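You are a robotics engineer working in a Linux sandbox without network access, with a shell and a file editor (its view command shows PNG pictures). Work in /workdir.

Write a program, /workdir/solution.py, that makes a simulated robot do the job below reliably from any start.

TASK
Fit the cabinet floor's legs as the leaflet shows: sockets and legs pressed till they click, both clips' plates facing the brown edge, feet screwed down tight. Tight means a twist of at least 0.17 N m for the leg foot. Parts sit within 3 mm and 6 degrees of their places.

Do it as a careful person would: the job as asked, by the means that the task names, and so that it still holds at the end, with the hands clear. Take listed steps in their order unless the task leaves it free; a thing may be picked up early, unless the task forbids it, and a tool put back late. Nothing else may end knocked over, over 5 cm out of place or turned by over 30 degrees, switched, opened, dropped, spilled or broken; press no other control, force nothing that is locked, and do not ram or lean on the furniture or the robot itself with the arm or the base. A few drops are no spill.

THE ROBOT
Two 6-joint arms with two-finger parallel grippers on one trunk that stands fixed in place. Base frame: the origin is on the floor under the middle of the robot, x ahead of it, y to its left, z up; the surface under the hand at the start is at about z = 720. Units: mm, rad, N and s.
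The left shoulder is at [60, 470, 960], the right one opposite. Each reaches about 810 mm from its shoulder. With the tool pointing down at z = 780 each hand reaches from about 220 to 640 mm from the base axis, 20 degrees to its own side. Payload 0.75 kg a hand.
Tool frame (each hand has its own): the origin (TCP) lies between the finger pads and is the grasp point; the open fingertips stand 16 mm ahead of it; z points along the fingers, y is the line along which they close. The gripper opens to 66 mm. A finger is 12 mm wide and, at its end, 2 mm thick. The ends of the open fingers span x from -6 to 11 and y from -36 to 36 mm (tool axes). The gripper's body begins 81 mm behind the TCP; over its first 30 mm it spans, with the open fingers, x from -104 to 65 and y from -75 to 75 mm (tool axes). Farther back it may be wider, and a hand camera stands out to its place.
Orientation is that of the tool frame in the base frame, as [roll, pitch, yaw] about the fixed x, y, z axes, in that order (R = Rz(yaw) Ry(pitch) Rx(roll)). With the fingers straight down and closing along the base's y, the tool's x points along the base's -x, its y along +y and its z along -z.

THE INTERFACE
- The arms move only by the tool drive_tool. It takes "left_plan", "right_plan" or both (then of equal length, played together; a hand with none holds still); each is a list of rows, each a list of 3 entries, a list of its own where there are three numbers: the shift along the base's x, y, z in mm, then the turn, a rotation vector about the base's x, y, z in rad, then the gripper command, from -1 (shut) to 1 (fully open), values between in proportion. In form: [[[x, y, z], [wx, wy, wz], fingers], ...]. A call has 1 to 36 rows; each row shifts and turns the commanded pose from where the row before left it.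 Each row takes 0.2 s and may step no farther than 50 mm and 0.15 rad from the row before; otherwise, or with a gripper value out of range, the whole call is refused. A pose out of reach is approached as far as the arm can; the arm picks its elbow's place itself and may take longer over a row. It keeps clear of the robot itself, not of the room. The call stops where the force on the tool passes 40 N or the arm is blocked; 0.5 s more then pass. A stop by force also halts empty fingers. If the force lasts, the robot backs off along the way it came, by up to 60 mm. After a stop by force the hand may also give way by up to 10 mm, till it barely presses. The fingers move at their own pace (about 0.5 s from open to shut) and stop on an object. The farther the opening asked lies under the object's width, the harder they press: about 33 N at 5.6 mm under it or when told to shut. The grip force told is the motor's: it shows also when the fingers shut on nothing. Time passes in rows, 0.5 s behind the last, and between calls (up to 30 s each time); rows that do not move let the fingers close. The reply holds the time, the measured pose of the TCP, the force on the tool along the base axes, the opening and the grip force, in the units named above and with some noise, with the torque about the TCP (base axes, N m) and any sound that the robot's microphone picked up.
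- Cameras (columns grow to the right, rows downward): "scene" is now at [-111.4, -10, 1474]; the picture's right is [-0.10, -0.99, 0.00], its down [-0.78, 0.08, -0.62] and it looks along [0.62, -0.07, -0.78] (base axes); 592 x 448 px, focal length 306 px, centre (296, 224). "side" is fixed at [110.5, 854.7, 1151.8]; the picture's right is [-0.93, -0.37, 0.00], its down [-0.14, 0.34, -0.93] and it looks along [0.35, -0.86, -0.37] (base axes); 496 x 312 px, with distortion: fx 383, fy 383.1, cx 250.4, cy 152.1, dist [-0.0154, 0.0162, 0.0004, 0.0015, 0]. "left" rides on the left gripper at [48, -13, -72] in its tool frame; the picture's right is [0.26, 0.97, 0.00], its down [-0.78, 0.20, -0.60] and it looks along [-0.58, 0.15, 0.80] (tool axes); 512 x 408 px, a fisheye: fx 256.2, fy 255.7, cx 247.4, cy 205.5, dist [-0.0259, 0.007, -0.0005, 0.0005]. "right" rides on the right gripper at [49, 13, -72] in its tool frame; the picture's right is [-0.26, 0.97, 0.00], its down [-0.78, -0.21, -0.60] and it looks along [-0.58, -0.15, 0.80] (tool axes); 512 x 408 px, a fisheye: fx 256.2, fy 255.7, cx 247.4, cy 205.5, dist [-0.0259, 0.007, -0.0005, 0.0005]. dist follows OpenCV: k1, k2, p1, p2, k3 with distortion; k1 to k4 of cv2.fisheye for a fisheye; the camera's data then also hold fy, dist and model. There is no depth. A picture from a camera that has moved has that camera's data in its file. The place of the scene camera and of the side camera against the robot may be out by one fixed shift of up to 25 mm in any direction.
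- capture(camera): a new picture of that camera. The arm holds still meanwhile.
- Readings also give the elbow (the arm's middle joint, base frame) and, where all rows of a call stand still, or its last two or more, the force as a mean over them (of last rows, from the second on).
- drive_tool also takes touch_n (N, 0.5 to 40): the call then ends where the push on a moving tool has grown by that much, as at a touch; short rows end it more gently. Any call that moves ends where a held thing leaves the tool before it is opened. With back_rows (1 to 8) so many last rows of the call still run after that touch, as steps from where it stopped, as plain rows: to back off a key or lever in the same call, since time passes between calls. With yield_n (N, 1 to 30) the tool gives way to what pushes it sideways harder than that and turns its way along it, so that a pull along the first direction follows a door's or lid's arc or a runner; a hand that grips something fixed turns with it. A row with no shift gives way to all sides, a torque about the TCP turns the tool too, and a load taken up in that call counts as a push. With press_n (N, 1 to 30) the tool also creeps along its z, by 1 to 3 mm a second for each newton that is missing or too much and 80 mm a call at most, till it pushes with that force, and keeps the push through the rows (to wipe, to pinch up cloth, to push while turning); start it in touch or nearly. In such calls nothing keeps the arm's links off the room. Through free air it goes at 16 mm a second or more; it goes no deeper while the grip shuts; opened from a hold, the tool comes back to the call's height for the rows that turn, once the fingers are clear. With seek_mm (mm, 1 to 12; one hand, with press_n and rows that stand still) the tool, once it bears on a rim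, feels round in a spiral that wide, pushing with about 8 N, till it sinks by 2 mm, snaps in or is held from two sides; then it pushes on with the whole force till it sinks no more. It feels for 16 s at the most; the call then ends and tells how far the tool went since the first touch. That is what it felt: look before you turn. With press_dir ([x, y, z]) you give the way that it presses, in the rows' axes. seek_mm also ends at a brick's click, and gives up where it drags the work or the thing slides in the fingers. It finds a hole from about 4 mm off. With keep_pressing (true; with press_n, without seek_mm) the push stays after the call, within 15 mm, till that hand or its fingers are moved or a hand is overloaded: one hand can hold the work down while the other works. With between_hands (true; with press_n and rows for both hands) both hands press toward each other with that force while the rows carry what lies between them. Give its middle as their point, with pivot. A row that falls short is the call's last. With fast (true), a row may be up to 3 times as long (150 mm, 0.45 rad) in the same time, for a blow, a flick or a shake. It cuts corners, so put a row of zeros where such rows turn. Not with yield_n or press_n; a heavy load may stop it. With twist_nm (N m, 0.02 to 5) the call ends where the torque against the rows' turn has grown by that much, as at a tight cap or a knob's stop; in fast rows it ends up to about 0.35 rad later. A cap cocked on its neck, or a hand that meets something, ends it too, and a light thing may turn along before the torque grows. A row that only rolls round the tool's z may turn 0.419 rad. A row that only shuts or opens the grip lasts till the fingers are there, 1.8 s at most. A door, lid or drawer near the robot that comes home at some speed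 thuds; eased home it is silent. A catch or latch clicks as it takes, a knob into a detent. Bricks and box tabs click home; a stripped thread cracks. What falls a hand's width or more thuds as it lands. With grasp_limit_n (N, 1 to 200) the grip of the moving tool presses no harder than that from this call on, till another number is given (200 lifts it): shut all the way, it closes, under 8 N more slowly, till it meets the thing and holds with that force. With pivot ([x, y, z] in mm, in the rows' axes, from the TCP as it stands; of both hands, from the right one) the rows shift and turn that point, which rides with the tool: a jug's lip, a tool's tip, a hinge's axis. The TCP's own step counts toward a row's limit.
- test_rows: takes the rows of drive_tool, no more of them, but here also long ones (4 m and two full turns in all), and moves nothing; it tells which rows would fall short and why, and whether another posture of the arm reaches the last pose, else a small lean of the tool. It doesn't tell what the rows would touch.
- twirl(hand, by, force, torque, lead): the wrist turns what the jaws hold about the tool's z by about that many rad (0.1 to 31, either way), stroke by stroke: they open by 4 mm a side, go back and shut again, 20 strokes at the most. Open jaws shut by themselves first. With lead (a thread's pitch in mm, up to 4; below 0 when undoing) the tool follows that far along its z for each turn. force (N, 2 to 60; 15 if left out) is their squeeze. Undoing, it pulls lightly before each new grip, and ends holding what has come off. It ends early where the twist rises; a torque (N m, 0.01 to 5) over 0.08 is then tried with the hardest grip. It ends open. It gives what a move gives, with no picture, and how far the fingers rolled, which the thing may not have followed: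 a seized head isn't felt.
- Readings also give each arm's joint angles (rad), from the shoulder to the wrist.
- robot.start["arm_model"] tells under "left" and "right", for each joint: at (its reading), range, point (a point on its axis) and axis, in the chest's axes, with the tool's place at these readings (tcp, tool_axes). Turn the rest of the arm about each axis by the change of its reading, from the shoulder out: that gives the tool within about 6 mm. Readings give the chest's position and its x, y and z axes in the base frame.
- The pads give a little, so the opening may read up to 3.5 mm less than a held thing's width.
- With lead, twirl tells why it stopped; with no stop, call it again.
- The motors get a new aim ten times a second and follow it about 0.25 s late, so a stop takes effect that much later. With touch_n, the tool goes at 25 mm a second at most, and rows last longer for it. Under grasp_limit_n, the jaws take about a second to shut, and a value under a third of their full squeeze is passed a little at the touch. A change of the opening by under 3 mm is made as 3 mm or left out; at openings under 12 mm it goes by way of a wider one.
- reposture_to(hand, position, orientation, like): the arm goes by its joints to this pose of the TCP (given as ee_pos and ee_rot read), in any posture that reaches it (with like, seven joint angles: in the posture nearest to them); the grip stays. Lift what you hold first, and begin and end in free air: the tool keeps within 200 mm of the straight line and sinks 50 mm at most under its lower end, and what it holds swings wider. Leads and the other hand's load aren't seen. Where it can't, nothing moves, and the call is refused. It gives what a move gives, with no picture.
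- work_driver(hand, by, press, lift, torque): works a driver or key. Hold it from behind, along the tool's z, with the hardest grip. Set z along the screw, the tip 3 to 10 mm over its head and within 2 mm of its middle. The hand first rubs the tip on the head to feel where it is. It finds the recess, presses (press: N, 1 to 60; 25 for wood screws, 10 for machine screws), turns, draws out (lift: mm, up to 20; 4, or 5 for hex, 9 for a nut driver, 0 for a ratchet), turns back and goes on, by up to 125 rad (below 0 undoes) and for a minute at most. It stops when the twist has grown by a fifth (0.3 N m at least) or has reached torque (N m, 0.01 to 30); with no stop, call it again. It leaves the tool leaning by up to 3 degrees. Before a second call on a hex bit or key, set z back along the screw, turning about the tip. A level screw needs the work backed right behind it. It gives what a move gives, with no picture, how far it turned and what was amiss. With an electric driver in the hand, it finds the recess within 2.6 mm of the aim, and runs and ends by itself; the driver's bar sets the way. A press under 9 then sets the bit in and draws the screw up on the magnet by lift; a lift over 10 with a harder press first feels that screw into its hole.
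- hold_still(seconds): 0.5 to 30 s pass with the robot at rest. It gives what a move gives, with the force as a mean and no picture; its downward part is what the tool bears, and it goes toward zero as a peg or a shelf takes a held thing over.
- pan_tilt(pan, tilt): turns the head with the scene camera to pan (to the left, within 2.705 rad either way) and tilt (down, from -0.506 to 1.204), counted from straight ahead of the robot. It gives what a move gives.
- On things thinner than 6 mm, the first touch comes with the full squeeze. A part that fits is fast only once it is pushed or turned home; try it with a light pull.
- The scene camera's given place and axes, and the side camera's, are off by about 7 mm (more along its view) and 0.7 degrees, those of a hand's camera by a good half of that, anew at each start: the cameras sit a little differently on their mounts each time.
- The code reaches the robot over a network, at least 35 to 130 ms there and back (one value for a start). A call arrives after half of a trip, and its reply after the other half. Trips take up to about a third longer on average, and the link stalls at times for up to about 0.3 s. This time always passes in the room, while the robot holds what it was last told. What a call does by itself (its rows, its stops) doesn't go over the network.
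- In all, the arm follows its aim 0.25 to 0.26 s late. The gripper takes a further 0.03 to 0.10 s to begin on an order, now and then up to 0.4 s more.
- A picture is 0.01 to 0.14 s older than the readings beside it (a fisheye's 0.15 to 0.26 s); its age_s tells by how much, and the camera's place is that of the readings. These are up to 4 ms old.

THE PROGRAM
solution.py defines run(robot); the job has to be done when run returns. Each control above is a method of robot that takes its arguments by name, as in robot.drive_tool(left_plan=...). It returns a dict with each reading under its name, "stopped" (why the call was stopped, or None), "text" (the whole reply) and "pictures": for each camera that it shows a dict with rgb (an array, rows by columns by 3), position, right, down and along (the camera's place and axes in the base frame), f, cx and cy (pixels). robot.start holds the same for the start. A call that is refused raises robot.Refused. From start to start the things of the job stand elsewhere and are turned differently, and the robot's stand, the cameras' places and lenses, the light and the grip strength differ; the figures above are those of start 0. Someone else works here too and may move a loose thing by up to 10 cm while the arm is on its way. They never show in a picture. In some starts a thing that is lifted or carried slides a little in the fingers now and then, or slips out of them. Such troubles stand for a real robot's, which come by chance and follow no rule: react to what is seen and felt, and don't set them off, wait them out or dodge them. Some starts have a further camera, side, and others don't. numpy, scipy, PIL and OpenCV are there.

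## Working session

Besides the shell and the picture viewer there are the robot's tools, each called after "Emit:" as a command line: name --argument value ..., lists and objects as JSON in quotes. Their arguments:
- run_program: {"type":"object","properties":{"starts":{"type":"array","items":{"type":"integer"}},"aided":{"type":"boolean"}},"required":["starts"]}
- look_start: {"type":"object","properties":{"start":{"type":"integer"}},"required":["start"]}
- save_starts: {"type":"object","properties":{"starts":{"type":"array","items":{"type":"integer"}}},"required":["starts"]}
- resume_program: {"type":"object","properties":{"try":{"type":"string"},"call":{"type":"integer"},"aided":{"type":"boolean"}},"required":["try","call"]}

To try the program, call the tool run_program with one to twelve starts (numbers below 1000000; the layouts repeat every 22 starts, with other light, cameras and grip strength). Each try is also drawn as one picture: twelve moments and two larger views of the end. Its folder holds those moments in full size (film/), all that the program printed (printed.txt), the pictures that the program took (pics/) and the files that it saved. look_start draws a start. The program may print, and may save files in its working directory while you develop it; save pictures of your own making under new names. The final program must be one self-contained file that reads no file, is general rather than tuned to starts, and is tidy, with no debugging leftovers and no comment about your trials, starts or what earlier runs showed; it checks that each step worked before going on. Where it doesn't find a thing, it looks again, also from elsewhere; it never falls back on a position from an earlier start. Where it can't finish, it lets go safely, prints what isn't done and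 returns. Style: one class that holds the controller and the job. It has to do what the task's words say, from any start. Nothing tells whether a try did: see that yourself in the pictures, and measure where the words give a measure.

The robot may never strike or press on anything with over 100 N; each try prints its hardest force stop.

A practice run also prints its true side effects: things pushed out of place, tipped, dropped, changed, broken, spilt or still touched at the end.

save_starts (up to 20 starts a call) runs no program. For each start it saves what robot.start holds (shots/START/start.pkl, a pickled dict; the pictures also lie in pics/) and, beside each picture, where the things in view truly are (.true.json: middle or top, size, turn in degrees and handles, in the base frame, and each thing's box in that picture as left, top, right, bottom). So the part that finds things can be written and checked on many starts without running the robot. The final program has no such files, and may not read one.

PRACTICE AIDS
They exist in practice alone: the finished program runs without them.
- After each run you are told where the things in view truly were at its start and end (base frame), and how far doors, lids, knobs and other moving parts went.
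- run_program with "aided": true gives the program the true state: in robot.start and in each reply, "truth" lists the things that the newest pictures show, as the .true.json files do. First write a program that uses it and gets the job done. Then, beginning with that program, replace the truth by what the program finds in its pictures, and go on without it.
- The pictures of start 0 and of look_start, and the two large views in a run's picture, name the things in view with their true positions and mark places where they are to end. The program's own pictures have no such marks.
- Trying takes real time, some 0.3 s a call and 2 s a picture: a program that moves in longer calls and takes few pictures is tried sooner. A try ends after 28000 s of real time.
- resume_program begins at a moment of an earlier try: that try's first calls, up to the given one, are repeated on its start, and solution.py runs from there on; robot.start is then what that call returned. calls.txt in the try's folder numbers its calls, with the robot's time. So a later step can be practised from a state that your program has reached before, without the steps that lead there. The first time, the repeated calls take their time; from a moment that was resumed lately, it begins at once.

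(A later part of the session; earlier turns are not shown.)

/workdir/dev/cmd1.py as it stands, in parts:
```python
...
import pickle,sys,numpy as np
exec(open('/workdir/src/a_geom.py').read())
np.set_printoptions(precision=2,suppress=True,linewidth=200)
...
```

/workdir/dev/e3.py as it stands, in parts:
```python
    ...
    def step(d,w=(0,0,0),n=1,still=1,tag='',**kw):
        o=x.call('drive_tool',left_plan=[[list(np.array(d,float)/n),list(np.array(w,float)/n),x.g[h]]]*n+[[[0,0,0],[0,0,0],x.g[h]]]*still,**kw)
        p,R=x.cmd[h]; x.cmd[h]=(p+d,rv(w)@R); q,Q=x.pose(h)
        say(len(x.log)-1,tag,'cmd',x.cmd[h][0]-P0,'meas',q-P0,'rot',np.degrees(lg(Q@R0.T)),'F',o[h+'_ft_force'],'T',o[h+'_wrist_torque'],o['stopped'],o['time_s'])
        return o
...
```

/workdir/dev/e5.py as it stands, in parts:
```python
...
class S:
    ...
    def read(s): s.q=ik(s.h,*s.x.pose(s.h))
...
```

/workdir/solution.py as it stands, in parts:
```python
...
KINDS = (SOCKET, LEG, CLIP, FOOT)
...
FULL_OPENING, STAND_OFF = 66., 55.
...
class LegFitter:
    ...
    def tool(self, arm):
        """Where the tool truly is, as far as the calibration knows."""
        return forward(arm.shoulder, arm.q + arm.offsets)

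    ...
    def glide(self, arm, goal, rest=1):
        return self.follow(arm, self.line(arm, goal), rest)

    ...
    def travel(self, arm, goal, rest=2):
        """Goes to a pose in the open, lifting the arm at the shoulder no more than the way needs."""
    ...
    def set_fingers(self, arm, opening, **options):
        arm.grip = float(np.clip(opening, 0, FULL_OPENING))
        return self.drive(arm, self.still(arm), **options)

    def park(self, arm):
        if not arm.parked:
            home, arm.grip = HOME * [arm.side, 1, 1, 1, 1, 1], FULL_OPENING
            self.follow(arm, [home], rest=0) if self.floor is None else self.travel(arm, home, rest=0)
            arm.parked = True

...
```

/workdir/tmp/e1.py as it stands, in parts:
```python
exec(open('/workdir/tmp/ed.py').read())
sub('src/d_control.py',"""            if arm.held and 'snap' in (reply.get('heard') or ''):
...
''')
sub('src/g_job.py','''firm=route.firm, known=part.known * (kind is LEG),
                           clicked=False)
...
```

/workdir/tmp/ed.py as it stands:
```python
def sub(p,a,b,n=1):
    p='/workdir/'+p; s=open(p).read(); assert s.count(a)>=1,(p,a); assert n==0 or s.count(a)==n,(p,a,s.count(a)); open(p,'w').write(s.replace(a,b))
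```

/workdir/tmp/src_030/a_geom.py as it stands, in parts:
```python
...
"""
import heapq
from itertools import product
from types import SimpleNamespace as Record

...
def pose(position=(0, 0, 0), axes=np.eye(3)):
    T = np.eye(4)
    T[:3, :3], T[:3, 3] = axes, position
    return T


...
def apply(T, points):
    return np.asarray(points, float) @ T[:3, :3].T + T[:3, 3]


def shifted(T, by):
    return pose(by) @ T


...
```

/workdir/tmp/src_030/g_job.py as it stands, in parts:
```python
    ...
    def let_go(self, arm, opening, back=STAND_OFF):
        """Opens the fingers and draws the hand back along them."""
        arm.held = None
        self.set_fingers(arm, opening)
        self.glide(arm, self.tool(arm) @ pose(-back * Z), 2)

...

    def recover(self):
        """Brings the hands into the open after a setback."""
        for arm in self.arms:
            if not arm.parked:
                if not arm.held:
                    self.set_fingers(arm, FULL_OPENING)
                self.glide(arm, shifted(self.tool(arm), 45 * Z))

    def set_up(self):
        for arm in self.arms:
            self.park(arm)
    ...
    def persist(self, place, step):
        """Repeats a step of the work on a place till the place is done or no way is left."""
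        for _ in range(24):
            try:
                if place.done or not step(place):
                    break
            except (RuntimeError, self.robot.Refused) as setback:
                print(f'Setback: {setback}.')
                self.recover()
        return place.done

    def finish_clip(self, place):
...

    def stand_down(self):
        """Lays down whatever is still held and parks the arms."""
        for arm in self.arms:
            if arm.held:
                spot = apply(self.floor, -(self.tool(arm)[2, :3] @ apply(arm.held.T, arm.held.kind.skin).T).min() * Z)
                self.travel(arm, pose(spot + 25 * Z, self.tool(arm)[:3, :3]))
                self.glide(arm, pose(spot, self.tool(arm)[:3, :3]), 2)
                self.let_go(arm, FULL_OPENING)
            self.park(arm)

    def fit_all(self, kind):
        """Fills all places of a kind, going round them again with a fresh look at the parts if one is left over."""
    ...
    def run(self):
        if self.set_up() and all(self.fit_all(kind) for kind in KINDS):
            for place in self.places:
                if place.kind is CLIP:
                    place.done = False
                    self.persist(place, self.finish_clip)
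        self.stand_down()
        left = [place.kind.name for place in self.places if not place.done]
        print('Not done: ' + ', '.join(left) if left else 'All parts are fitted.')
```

```bash
cd /workdir; cat src/e_stock.py src/f_plan.py; cat dev/wrap.py dev/full.py
```

```text
    # ------------------------------------------------------------ keeping track of the loose parts

    def take_stock(self, arm):
        """Takes a picture and brings the list of loose parts up to date with it."""
        view = self.look(arm)
        sheet = apply(self.leaflet.local, corners_of(self.leaflet.solid.low * [1, 1, 0], self.leaflet.solid.high))
        hide(view, apply(self.floor, np.r_[sheet, sheet * [1, 1, 0] + TABLE_LEVEL * Z]))
        for place in self.places:
            if place.filled:
                hide(view, apply(self.floor @ place.local, place.kind.skin[::3] * 1.15))
        maps = colour_maps(view, self.floor, np.median(arm.casts, 0))
        found = find_parts(view, self.floor, maps, {place.kind.name for place in self.places if not place.filled})
        self.loose = [part for part in self.loose if not is_gone(view, self.floor, maps, part)
                      or any(norm(part.T[:3, 3] - new.T[:3, 3]) < 25 for new in found)]
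        for new in found:
            part = min(self.loose, key=lambda old: norm(old.T[:2, 3] - new.T[:2, 3]), default=None)
            if part is None or norm(part.T[:2, 3] - new.T[:2, 3]) > 28:
                part = altered(new)
                self.loose.append(part)
            self.merge(part, new)
            if part.kind is LEG and new.kind is LEG and new.quality > 0.9:
                self.note_open_end(part, bore_evidence(view, new.T) * np.sign(new.T[:3, 2] @ part.T[:3, 2]))
        return view

    def merge(self, part, new):
        """Takes a new sight of a part over if it is the better one, keeping what is known of the way round it lies."""
        T = new.T
        if new.kind is CLIP and T[2, 2] < 0 or new.kind is LEG and T[:3, 2] @ part.T[:3, 2] < 0:
            T = T @ FLIP
        same = (new.kind is part.kind and norm(T[:3, 3] - part.T[:3, 3]) < 15
                and angle_between(T[:3, 2], part.T[:3, 2]) < 42 * DEG)
        if same and new.kind is not CLIP and (part.known or new.kind is not SOCKET):
            T = pose(T[:3, 3], swing(part.T[:3, 2], T[:3, 2]) @ part.T[:3, :3])
        if new.quality >= part.quality:
            part.kind, part.T, part.quality, part.known = new.kind, T, new.quality, part.known * same

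    def note_open_end(self, leg, evidence):
        leg.known += evidence
        if leg.known < 0:
            leg.T, leg.known = leg.T @ FLIP, -leg.known

    def look_at(self, target, distance, headings, leans=(0, -15, 15, 30, 45), along=None):
        """Takes stock from a view of a point, with the hand that is better placed for it."""
        for arm in sorted(self.arms, key=lambda arm: norm(arm.shoulder - target)):
            goal = self.vantage(arm, target, distance, np.array(headings), np.array(leans) * DEG, along)
            if goal is not None:
                self.park(self.other(arm))
                arm.grip = FULL_OPENING
                self.travel(arm, goal)
                return self.take_stock(arm)
        return None

    def examine(self, part, attempt):
        """Looks closely at a part, at a leg along its length, and from another side at each attempt."""
        if part.kind is LEG and abs(part.T[2, 2]) < 0.7:
            headings = heading_of(part.T[:, 2]) + attempt * np.pi + np.array(FINE_ROUND) * DEG
            self.look_at(part.T[:3, 3], 170, headings, (25, 35, 15), part.T[:3, 2])
        else:
            headings = (0, 1.2, -1.2)[attempt % 3] + np.array([0, 30, -30, 60, -60, 90, -90]) * DEG
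            self.look_at(part.T[:3, 3], 180, headings)

    def clear_doubts(self):
        """Looks again at whatever was seen only poorly, and forgets it if it doesn't show."""
        for attempt in range(2):
            for part in list(self.loose):
                if part.quality < WELL_SEEN and self.is_loose(part):
                    self.examine(part, attempt)
        self.loose = [part for part in self.loose if part.quality > 0.7]

    def is_loose(self, part):
        return any(part is other for other in self.loose)

    def shortfall(self, kinds=KINDS):
        return sum(max(sum(place.kind is kind and not place.filled for place in self.places)
                       - sum(part.kind is kind for part in self.loose), 0) for kind in kinds)

    def search(self, kinds=KINDS, thorough=False):
        """Looks for missing parts: where they were last seen, then over the whole table from two sets of views."""
        nearby = [(np.r_[point[:2], FLOOR_Z - 10], heading) for heading in (0, -1.2, 1.2) for point in self.last_seen]
        tours = [[(apply(self.floor, [x, y * side, -20]), heading * side * DEG)
                  for side in (1, -1) for x, y, heading in spots] for spots in SURVEYS]
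        self.last_seen = []
        for tour in [nearby] + tours:
            for target, heading in tour:
                if not thorough and not self.shortfall(kinds):
                    self.clear_doubts()
                    if not self.shortfall(kinds):
                        return
                self.look_at(target, 280, heading + np.array([0, 15, -15, 30, -30, 50, -50]) * DEG)
            if tour:
                self.clear_doubts()
                thorough = False

    # ------------------------------------------------------------ planning

    def effort(self, arm, T, rise):
        """The cost of working at tool poses, from which the hand must also be able to back away and to rise."""
        backed, raised = T @ pose(-STAND_OFF * Z), shifted(T, rise * Z)
        lean, slant = np.arccos(np.clip(-T[..., 2, 2], -1, 1)), np.abs(T[..., 2, 1])
        cost = self.strain(arm, T) + (self.strain(arm, backed) + self.strain(arm, raised)) / 2
        cost = cost + (lean / (55 * DEG)) ** 4 + (slant / 0.4) ** 2 + 3 * (slant > 0.55)
        return np.where((lean < 72 * DEG) & (slant < 0.72), cost, np.inf)

    def tightness(self, obstacles, poses, width, leeway=0):
        """The cost of going in along the fingers to each of some tool poses, and the opening to do it with."""
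        costs, openings = [], np.minimum(width + np.array([11, 7] if leeway else [18, 11]), FULL_OPENING)
        for opening, surcharge in zip(openings, (0, 1.5 if leeway else 0.5)):
            room = np.min([self.room(obstacles, poses @ pose(-back * Z), opening)
                           for back in (0, 14, 32, STAND_OFF)], 0)
            costs.append(np.where(room > -1.5 - leeway, surcharge + 0.1 * np.maximum(4 - room, 0) ** 2, np.inf))
        return np.min(costs, 0), openings[np.argmin(costs, 0)]

    def holds(self, arm, part, wanted):
        """The holds that an arm can take on a loose part, of those wanted, or the one that it has on the part it holds.

        A part that needs leeway may also be taken with the very tips of the fingers.
        """
        if part is arm.held:
            return Record(T=inverse(part.T)[None], width=[part.width], firm=[part.firm], cost=np.zeros(1), opening=[0])
        grasps, obstacles = part.kind.grasps, self.obstacles(without=part)
        if part.leeway and wanted is True:
            grasps = Record(T=np.r_[grasps.T, grasps.T @ pose(-6.5 * Z)], width=np.tile(grasps.width, 2),
                            firm=np.r_[grasps.firm, grasps.firm & False], cost=np.r_[grasps.cost, grasps.cost + 2])
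        poses = part.T @ grasps.T
        cost, opening = np.where(wanted, grasps.cost + self.effort(arm, poses, 40), np.inf), np.zeros(len(poses))
        for miss in part.misses:
            cost += 3 * ((norm(poses[:, :3, 3] - miss[:3, 3]) < 20) & ((poses * miss)[:, :3, :3].sum((1, 2)) > 2.85))
        for width in set(grasps.width[np.isfinite(cost)]):
            chosen = np.isfinite(cost) & (grasps.width == width)
            surcharge, opening[chosen] = self.tightness(obstacles, poses[chosen], width, part.leeway)
            cost[chosen] += surcharge
        keep = np.isfinite(cost)
        return Record(T=grasps.T[keep], width=grasps.width[keep], firm=grasps.firm[keep], cost=cost[keep],
                      opening=opening[keep])

    def routes(self, arm, part, holds, goals, costs, limit=150):
        """Yields ways to bring a part to a goal, cheapest first. goals and costs are tables of goals by holds."""
        obstacles, costs = self.obstacles(without=part), costs + holds.cost
        order = np.argsort(costs, axis=None)[:min(np.isfinite(costs).sum(), limit)]
        queue = [(costs.flat[k], k, False) for k in order]
        while queue:
            cost, k, checked = heapq.heappop(queue)
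            row, column = np.unravel_index(k, costs.shape)
            if checked:
                yield Record(cost=cost, arm=arm, part=part, grasp=holds.T[column], width=holds.width[column],
                             firm=holds.firm[column], opening=holds.opening[column], goal=goals[row, column], row=row)
                continue
            cost += self.tightness(obstacles, (goals[row, column] @ holds.T[column])[None], holds.width[column])[0][0]
            if np.isfinite(cost):
                heapq.heappush(queue, (cost, k, True))

    def fitting_costs(self, place, grasps, any_spin=False):
        """The poses in which a part fits a place, and the cost of setting it there with each of some grasps."""
        kind = place.kind
        spins = FINE_ROUND if any_spin else kind.fits
        goals = np.array([self.floor @ place.local @ spun(spin * DEG) for spin in spins])
        goals = np.repeat(goals[:, None], len(grasps), 1)
        return goals, self.effort(place.arm, goals @ grasps, kind.entry + 15)

    def plan_fitting(self, part, place):
        """The best way to take a part straight to its place, or None."""
        middle, any_spin = apply(self.floor, place.local[:3, 3]), part.kind is SOCKET and not part.known
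        if any(other is not part and norm(other.T[:2, 3] - middle[:2]) < 45 for other in self.loose):
            return None
        if part.kind is LEG and part.known < SURE and part.looks >= 2:
            return None
        grasps = part.kind.grasps
        usable = grasps.firm & np.isfinite(self.fitting_costs(place, grasps.T, any_spin)[1].min(0))
        holds = self.holds(place.arm, part, usable)
        if not any(holds.firm):
            return None
        goals, costs = self.fitting_costs(place, holds.T, any_spin)
        if any_spin:
            costs = costs + 2 * np.isinf(costs).mean(0) + 0.3 * np.isin(FINE_ROUND, SOCKET.fits, invert=True)[:, None]
        return next(self.routes(place.arm, part, holds, goals, costs), None)

    def plan_put(self, arm, part, place):
        """The best way, if any, to lay a part down so that it can then be fitted, or at least lies better."""
        kind, holds = part.kind, self.holds(arm, part, True)
        if not len(holds.T):
            return None
        others = [other.T[:2, 3] for other in self.loose if other is not part]
        others += [apply(self.floor, other.local[:3, 3])[:2] for other in self.places if other.filled]
        spots = apply(self.floor, np.r_[FLOOR_SPOTS, BOARD_SPOTS[BOARD_SPOTS[:, 1] * arm.side > 0]])
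        spots = [spot for spot in spots if all(norm(spot[:2] - other) > 80 for other in others)]
        tilt_now = angle_between((self.tool(arm) @ part.T if part is arm.held else part.T)[:3, 2], Z)
        level = np.array([spun(np.pi / 2 - heading_of(T[:, 1])) for T in holds.T])
        sites = np.array([pose(spot) @ spun(heading * DEG) for spot in spots for heading in FINE_ROUND])
        best = None
        for put, rest in kind.puts if spots else ():
            any_spin = kind is SOCKET and (put > 0 or not part.known)
            onward = kind.grasps.cost + self.fitting_costs(place, kind.grasps.T, any_spin)[1].min(0)
            usable = np.isfinite(onward) & kind.grasps.firm
            lying = sites @ resting(kind.skin, turn(rest * DEG * Y))
            onward = self.effort(place.arm, lying[:, None] @ kind.grasps.T[usable], 40) + onward[usable]
            onward = onward.min(1, initial=15 + rest / 20 if rest * DEG < tilt_now - 25 * DEG else np.inf)
            lying, bases, onward = (values[np.isfinite(onward)] for values in (lying, sites, onward))
            spins = [level, level @ spun(np.pi)] if put else [level * 0 + np.eye(4)]
            released = bases @ resting(kind.skin, turn(put * DEG * Y))
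            goals = np.concatenate([released[:, None] @ spin for spin in spins])
            extra = onward + ((put - rest) / 26) ** 2 + (self.floor[2, 3] - bases[:, 2, 3]) / 30
            costs = self.effort(arm, goals @ holds.T, 40) + np.tile(extra, len(spins))[:, None]
            tried = set()
            for route in self.routes(arm, part, holds, goals, costs, 400):
                row = route.row % len(bases)
                if best and route.cost >= best.cost or len(tried) >= 8:
                    break
                if row not in tried and (onward[row] >= 15 or self.could_fit(part, lying[row], not any_spin, place)):
                    best = route
                tried.add(row)
        return best

    def could_fit(self, part, T, known, place):
        """Whether a part could be taken straight to its place if it lay at T."""
        loose, moved = self.loose, loose_part(part.kind, T, 1, known)
        self.loose = [other for other in loose if other is not part]
        route = self.plan_fitting(moved, place)
        self.loose = loose
        return route is not None

    def plan_next(self, place):
        """The best loose part for a place and the way to take it: straight there, or else by way of the floor."""
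        parts = [part for part in self.loose if part.kind is place.kind]
        routes = [route for route in (self.plan_fitting(part, place) for part in parts) if route]
        if not routes or min(route.cost for route in routes) > 9:
            routes += filter(None, (self.plan_put(arm, part, place) for part in parts for arm in self.arms))
        if not routes and not all(part.leeway for part in parts):
            for part in parts:
                part.leeway = 3
            return self.plan_next(place)
        return min(routes, key=lambda route: route.cost, default=None)

import pickle,time,traceback
np.set_printoptions(precision=2, suppress=True, linewidth=170)
def say(*a):
    with open('out.txt','a') as f: print('[%d]'%(len(LOG)-1),*a,file=f)
LOG=[]
def _strip(o):
    o=dict(o)
    if o.get('pictures'): o['pictures']={c:{k:v for k,v in p.items() if k!='rgb'} for c,p in o['pictures'].items()}
    return o
class Proxy:
    def __init__(s,r): s.r=r; s.start=r.start; s.Refused=r.Refused; LOG.append(('start',{},_strip(r.start))); s.truth=r.start.get('truth',[])
    def __getattr__(s,name):
        def f(**kw):
            if len(LOG)>1700: raise Exception('call cap')
            o=getattr(s.r,name)(**kw); LOG.append((name,kw,_strip(o)))
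            if o.get('truth'): s.truth=o['truth']
            return o
        return f
def save(): pickle.dump(LOG,open('log.pkl','wb'))
def true_pose(t):
    return np.array(t['centre'],float)
def near(r,name,p): return min((t for t in r.truth if t['name']==name),key=lambda t:norm(np.array(t['centre'])[:2]-p[:2]))
def brief(t): return '%s %s yaw %g tilt %g z %s'%(t['name'],t['centre'],t['yaw'],t['tilt'],t['foot_top_z'])
def main(r,J):
    J.run()
```

```bash
cd /workdir; grep -n "SETBACK" -B8 -A8 dev/xtra.py | head -60; grep -n "def " dev/xtra.py | tr '\n' ';' | cut -c1-2500; tail -22 dev/xtra.py
```

```text
49-            f=f.f_back
50-        VIEWS.append((len(LOG)-1,arm.name,v.tool,v.T,arm.opening,'/'.join(names),[])); return v
51-    def set_up(s):
52-        if 'STATES' in globals(): s.restore(min(STATES,key=lambda d:sum(norm(a.q-v.q) for a,v in zip(s.arms,unflat(d['arms']))))); return True
53-        ok=LegFitter.set_up(s); say('setup',ok,s.floor[:3,3],' '.join(pdesc(s,p) for p in s.loose)); return ok
54-    def advance(s,pl):
55-        s.dump(); say('== %s %d  real %.0f'%(pl.kind.name,pl.hole,time.time()-REAL),'held' if any(a.held for a in s.arms) else '')
56-        try: return LegFitter.advance(s,pl)
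57:        except RuntimeError as e: say('SETBACK',e); raise
58-    def drive(s,arm,rows,**k):
59-        o=LegFitter.drive(s,arm,rows,**k)
60-        if o['stopped'] and 'torque grew' not in o['stopped'] or o.get('heard') not in (None,'snap'): say('  !!',arm.name,o['stopped'],o.get('heard'),arm.force)
61-        return o
62-    def take_stock(s,arm):
63-        old=[(p,p.T,p.kind) for p in s.loose]; v=LegFitter.take_stock(s,arm)
64-        ch=['-'+pdesc(s,p) for p,T,k in old if not s.is_loose(p)]+['+'+pdesc(s,p) for p in s.loose if not any(p is o[0] for o in old)]+['~'+pdesc(s,p) for p,T,k in old if s.is_loose(p) and (p.kind is not k or norm(p.T[:3,3]-T[:3,3])>6 or abs(p.T[:3,2]@T[:3,2])<.97)]
65-        note(*[(p.kind.name,p.T) for p in s.loose])
4:def D(v): return np.asarray(v)*[1,1,1,57.3,57.3,57.3];5:def pdesc(J,p):;8:def rdesc(J,r):;12:def flat(o):;18:def unflat(o):;24:def fit_pose(*a,**k): LAST[0]=_fit(*a,**k); FITS.append(LAST[0]); del FITS[:-40]; return LAST[0];26:def sight_pegs(view,T):;28:def true_off(s,T):;31:def note(*things):;35:    def dump(s):;38:    def restore(s,d):;45:    def look(s,arm):;51:    def set_up(s):;54:    def advance(s,pl):;58:    def drive(s,arm,rows,**k):;62:    def take_stock(s,arm):;68:    def examine(s,part,attempt): say('  examine',pdesc(s,part),attempt); LegFitter.examine(s,part,attempt); say('  ->',pdesc(s,part));69:    def search(s,*a,**k): say('  search'); LegFitter.search(s,*a,**k); say('  searched short',s.shortfall());70:    def plan_next(s,pl):;72:    def put_down(s,r): say('  put',rdesc(s,r)); LegFitter.put_down(s,r);73:    def pick(s,r):;75:    def check_hold(s,arm):;78:    def locate_floor(s,v):;81:    def insert(s,pl,spin):;84:    def settle(s,arm,goal,within,tries):;88:    def align(s,pl,spin): s.seat=LegFitter.align(s,pl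,spin); return s.seat;89:    def push(s,arm,axes,force):;91:    def inspect(s,pl):;93:    def home_in(s,arm,goal,tip,*a,**k):;95:    def sink(s,arm,by,rows):;97:    def feel_in(s,arm):;99:    def orbit(s,arm,axis,hold,a,b,*x,**k):;104:    def sight_foot(s,pl,foot):;106:    def press_down(s,*a): say('  press_down'); return LegFitter.press_down(s,*a);107:    def sight_clip(s,pl):;109:    def square_clip(s,pl): s.dump(); say('== square',pl.hole,'real %.0f'%(time.time()-REAL)); return LegFitter.square_clip(s,pl);110:def run(robot):;
    def home_in(s,arm,goal,tip,*a,**k):
        n=len(LOG); e=LegFitter.home_in(s,arm,goal,tip,*a,**k); say('  home',len(LOG)-n,apply(s.tool(arm),tip)-apply(goal,tip),'%.1f'%(norm(difference(s.tool(arm),goal)[3:])/DEG),'el %.0f'%(arm.q[2]/DEG)); s.homed=goal,tip; return e
    def sink(s,arm,by,rows):
        o=LegFitter.sink(s,arm,by,rows); goal,tip=s.homed; say('  sink',by,apply(s.tool(arm),tip)-apply(goal,tip)+2.5*Z,'F',arm.force); return o
    def feel_in(s,arm):
        LegFitter.feel_in(s,arm); goal,tip=s.homed; o=LOG[-1][2]; say('  seek',apply(s.tool(arm),tip)-apply(goal,tip)+2.5*Z,'F',arm.force,o.get('heard') or '',o.get('the %s tool went since the first touch'%arm.name))
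    def orbit(s,arm,axis,hold,a,b,*x,**k):
        o=LegFitter.orbit(s,arm,axis,hold,a,b,*x,**k)
        if 'twist_nm' in k or 'step' in k:
            C=s.tool(arm)@inverse(hold); say('  stroke %.0f of %.0f lean %.0f'%(wrap(a-heading_of((inverse(axis)@C)[:,0])-1.5)/DEG+1.5/DEG,(a-b)/DEG,angle_between(hold[:3,2],-Z)/DEG),C[:3,3]-axis[:3,3],'tilt %.1f'%(angle_between(C[:3,2],axis[:3,2])/DEG),'F',arm.force,'Mz',o[arm.name+'_wrist_torque'][2],'op',arm.opening,'STOP' if o['stopped'] else '')
        return o
    def sight_foot(s,pl,foot):
        del FITS[:]; T,h=LegFitter.sight_foot(s,pl,foot); say('  foot height %.1f score %.2f'%(h[2],FITS[0].score),'off',T[:3,:3]@h,'true',true_off(s,T)); note(('foot',T@pose(h))); return T,h
    def press_down(s,*a): say('  press_down'); return LegFitter.press_down(s,*a)
    def sight_clip(s,pl):
        T,a=LegFitter.sight_clip(s,pl); say('  clip',None if a is None else '%.1f'%(a/DEG),T[:3,3],[ (t['centre'],t['yaw']) for t in s.robot.truth if ('clip' in t['name'] and norm(t['centre']-T[:3,3])<30) or 'floor' in t['name']]); note(('clip',T@spun(a or 0))); return T,a
    def square_clip(s,pl): s.dump(); say('== square',pl.hole,'real %.0f'%(time.time()-REAL)); return LegFitter.square_clip(s,pl)
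def run(robot):
    r=Proxy(robot); J=Exp(r)
    try: main(r,J)
    except Exception: traceback.print_exc(); say('CRASH',traceback.format_exc()[-600:])
    finally: J.dump()
```

```bash
cd /workdir; cat > tmp/e31.py <<'EOF'
exec(open('/workdir/tmp/ed.py').read())
sub('src/a_geom.py', '''import heapq
from itertools''', '''import heapq
from contextlib import suppress
from itertools''')
sub('src/g_job.py', '''    def recover(self):
        """Brings the hands into the open after a setback."""
        for arm in self.arms:
            if not arm.parked:
                if not arm.held:
                    self.set_fingers(arm, FULL_OPENING)
                self.glide(arm, shifted(self.tool(arm), 45 * Z))

    def set_up(self):
''', '''    def attempt(self, step, *arguments):
        """Takes a step and returns its result. After a setback it brings the hands into the open and returns None."""
        setbacks = RuntimeError, ValueError, self.robot.Refused
        try:
            return step(*arguments)
        except setbacks as setback:
            print(f'Setback: {setback}.')
        for arm in self.arms:
            with suppress(*setbacks):
                if not arm.parked:
                    if not arm.held:
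                        self.set_fingers(arm, FULL_OPENING)
                    self.glide(arm, shifted(self.tool(arm), 45 * Z))
        return None

    def set_up(self):
        """Finds the floor, calibrates both arms on it and looks for the loose parts."""
''')
sub('src/g_job.py', '''        for _ in range(24):
            try:
                if place.done or not step(place):
                    break
            except (RuntimeError, self.robot.Refused) as setback:
                print(f'Setback: {setback}.')
                self.recover()
        return place.done
''', '''        for _ in range(24):
            if place.done or self.attempt(step, place) is False:
                break
        return place.done
''')
sub('src/g_job.py', '''    def stand_down(self):
        """Lays down whatever is still held and parks the arms."""
        for arm in self.arms:
            if arm.held:
                spot = apply(self.floor, -(self.tool(arm)[2, :3] @ apply(arm.held.T, arm.held.kind.skin).T).min() * Z)
                self.travel(arm, pose(spot + 25 * Z, self.tool(arm)[:3, :3]))
                self.glide(arm, pose(spot, self.tool(arm)[:3, :3]), 2)
                self.let_go(arm, FULL_OPENING)
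            self.park(arm)
''', '''    def stand_down(self):
        """Lays down whatever is still held and parks the arms."""
        for arm in self.arms:
            if arm.held:
                spot = apply(self.floor, -(self.tool(arm)[2, :3] @ apply(arm.held.T, arm.held.kind.skin).T).min() * Z)
                self.travel(arm, pose(spot + 25 * Z, self.tool(arm)[:3, :3]))
                self.glide(arm, pose(spot, self.tool(arm)[:3, :3]), 2)
                self.let_go(arm, FULL_OPENING)
            self.park(arm)
        return True
''')
sub('src/g_job.py', '''        if self.set_up() and all(self.fit_all(kind) for kind in KINDS):
''', '''        if any(self.attempt(self.set_up) for _ in range(2)) and all(self.fit_all(kind) for kind in KINDS):
''')
sub('src/g_job.py', '''        self.stand_down()
        left = [place.kind.name for place in self.places if not place.done]
''', '''        if not any(self.attempt(self.stand_down) for _ in range(3)):
            print('Not done: the hands are not clear.')
        left = [place.kind.name for place in self.places if not place.done]
''')
EOF
python3 tmp/e31.py; cat > dev/final.sh <<'EOF'
#!/bin/bash
cd /workdir
{ cat src/[a-z]_*.py; printf '\n\ndef run(robot):\n    LegFitter(robot).run()\n'; } > solution.py
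python3 -m py_compile solution.py && awk 'length>120' solution.py | wc -l && wc -l solution.py
EOF
chmod +x dev/final.sh; dev/final.sh; tail -70 solution.py; python3 -m pyflakes solution.py 2>&1 | head; cat dev/mock.py | head -50
```

```text
0
1913 solution.py
        try:
            return step(*arguments)
        except setbacks as setback:
            print(f'Setback: {setback}.')
        for arm in self.arms:
            with suppress(*setbacks):
                if not arm.parked:
                    if not arm.held:
                        self.set_fingers(arm, FULL_OPENING)
                    self.glide(arm, shifted(self.tool(arm), 45 * Z))
        return None

    def set_up(self):
        """Finds the floor, calibrates both arms on it and looks for the loose parts."""
        for arm in self.arms:
            self.park(arm)
        if not self.find_floor():
            return False
        for arm in self.arms:
            self.park(self.other(arm))
            if not self.calibrate(arm):
                return False
        self.search(thorough=True)
        return True

    def persist(self, place, step):
        """Repeats a step of the work on a place till the place is done or no way is left."""
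        for _ in range(24):
            if place.done or self.attempt(step, place) is False:
                break
        return place.done

    def finish_clip(self, place):
        place.done = self.square_clip(place)
        return False

    def stand_down(self):
        """Lays down whatever is still held and parks the arms."""
        for arm in self.arms:
            if arm.held:
                spot = apply(self.floor, -(self.tool(arm)[2, :3] @ apply(arm.held.T, arm.held.kind.skin).T).min() * Z)
                self.travel(arm, pose(spot + 25 * Z, self.tool(arm)[:3, :3]))
                self.glide(arm, pose(spot, self.tool(arm)[:3, :3]), 2)
                self.let_go(arm, FULL_OPENING)
            self.park(arm)
        return True

    def fit_all(self, kind):
        """Fills all places of a kind, going round them again with a fresh look at the parts if one is left over."""
        for _ in range(3):
            if all([self.persist(place, self.advance) for place in self.places if place.kind is kind]):
                return True
            for part in self.loose:
                part.quality, part.looks = min(part.quality, 0.6 if part.kind is kind else 1), 0
        return False

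    def run(self):
        if any(self.attempt(self.set_up) for _ in range(2)) and all(self.fit_all(kind) for kind in KINDS):
            for place in self.places:
                if place.kind is CLIP:
                    place.done = False
                    self.persist(place, self.finish_clip)
        if not any(self.attempt(self.stand_down) for _ in range(3)):
            print('Not done: the hands are not clear.')
        left = [place.kind.name for place in self.places if not place.done]
        print('Not done: ' + ', '.join(left) if left else 'All parts are fitted.')


def run(robot):
    LegFitter(robot).run()
python3.13: No module named pyflakes
# kinematic mock: python3 dev/mock.py run state 'code'
import sys,os,pickle
src=open('/workdir/solution.py').read(); os.makedirs('/workdir/tmp/mock',exist_ok=True); os.chdir('/workdir/tmp/mock'); open('out.txt','w').close()
exec(compile(src,'solution.py','exec'))
run_,n=sys.argv[1],int(sys.argv[2])
L=pickle.load(open(f'/workdir/runs/{run_}/log.pkl','rb'))
STATES=[pickle.load(open(f'/workdir/runs/{run_}/state{n}.pkl','rb'))]
class Mock:
    class Refused(Exception): pass
    def __init__(s):
        last=[o for _,_,o in L[:n+1] if 'left_ee_pos' in o][-1]; s.start={**L[0][2],**last,'pictures':{}}; s.state=dict(s.start); s.pic={c:p for _,_,o in L for c,p in (o.get('pictures') or {}).items()}; s.C={}; s.q={}; s.sh={}; s.turned=0; s.width=48.4
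        for h in('left','right'):
            s.sh[h]=np.round(np.add(s.start['arm_model'][h]['point'][1],s.start['chest position']))
            q=s.q[h]=solve(s.sh[h],pose(last[h+'_ee_pos'],Rotation.from_euler('xyz',last[h+'_ee_rot']).as_matrix())); s.C[h]=forward(s.sh[h],q-droop(s.sh[h],q))
    def drive_tool(s,twist_nm=None,grasp_limit_n=None,press_n=None,seek_mm=None,press_dir=None,**plans):
        stop=None
        for k,rows in plans.items():
            h=k[:-5]; assert 1<=len(rows)<=36
            for d,w,g in rows:
                assert norm(d)<=50 and norm(w)<=.15 and -1<=g<=1
                if twist_nm:
                    if s.turned>22.2: stop='torque grew'; s.C[h]=forward(s.sh[h],s.q[h]-droop(s.sh[h],s.q[h])); break
                    s.turned-=w[2]
                s.C[h]=nudged(s.C[h],np.r_[d,w]); c=solve(s.sh[h],s.C[h]); c=c+droop(s.sh[h],s.q[h]); s.q[h]=np.clip(s.q[h],c-PLAY,c+PLAY)
                s.state[h+'_opening']=(g+1)*33 if g>-1 else s.width
            T=forward(s.sh[h],s.q[h]); s.state[h+'_ee_pos']=T[:3,3].tolist(); s.state[h+'_ee_rot']=Rotation.from_matrix(T[:3,:3]).as_euler('xyz').tolist()
        return {**s.state,'stopped':stop,'heard':'snap'}
    def capture(s,camera): return {**s.state,'pictures':{camera:{**s.pic[camera],'rgb':np.full((408,512,3),90,np.uint8)}}}
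M=Mock(); r=Proxy(M); J=Exp(r); J.set_up(); P=J.places
exec(open(sys.argv[3]).read() if sys.argv[3].endswith(".py") else sys.argv[3]); print(open('out.txt').read())
```

```bash
cd /workdir; cp -r src tmp/src_031; cp solution.py tmp/solution_031.py
```

```text
(no output)
```

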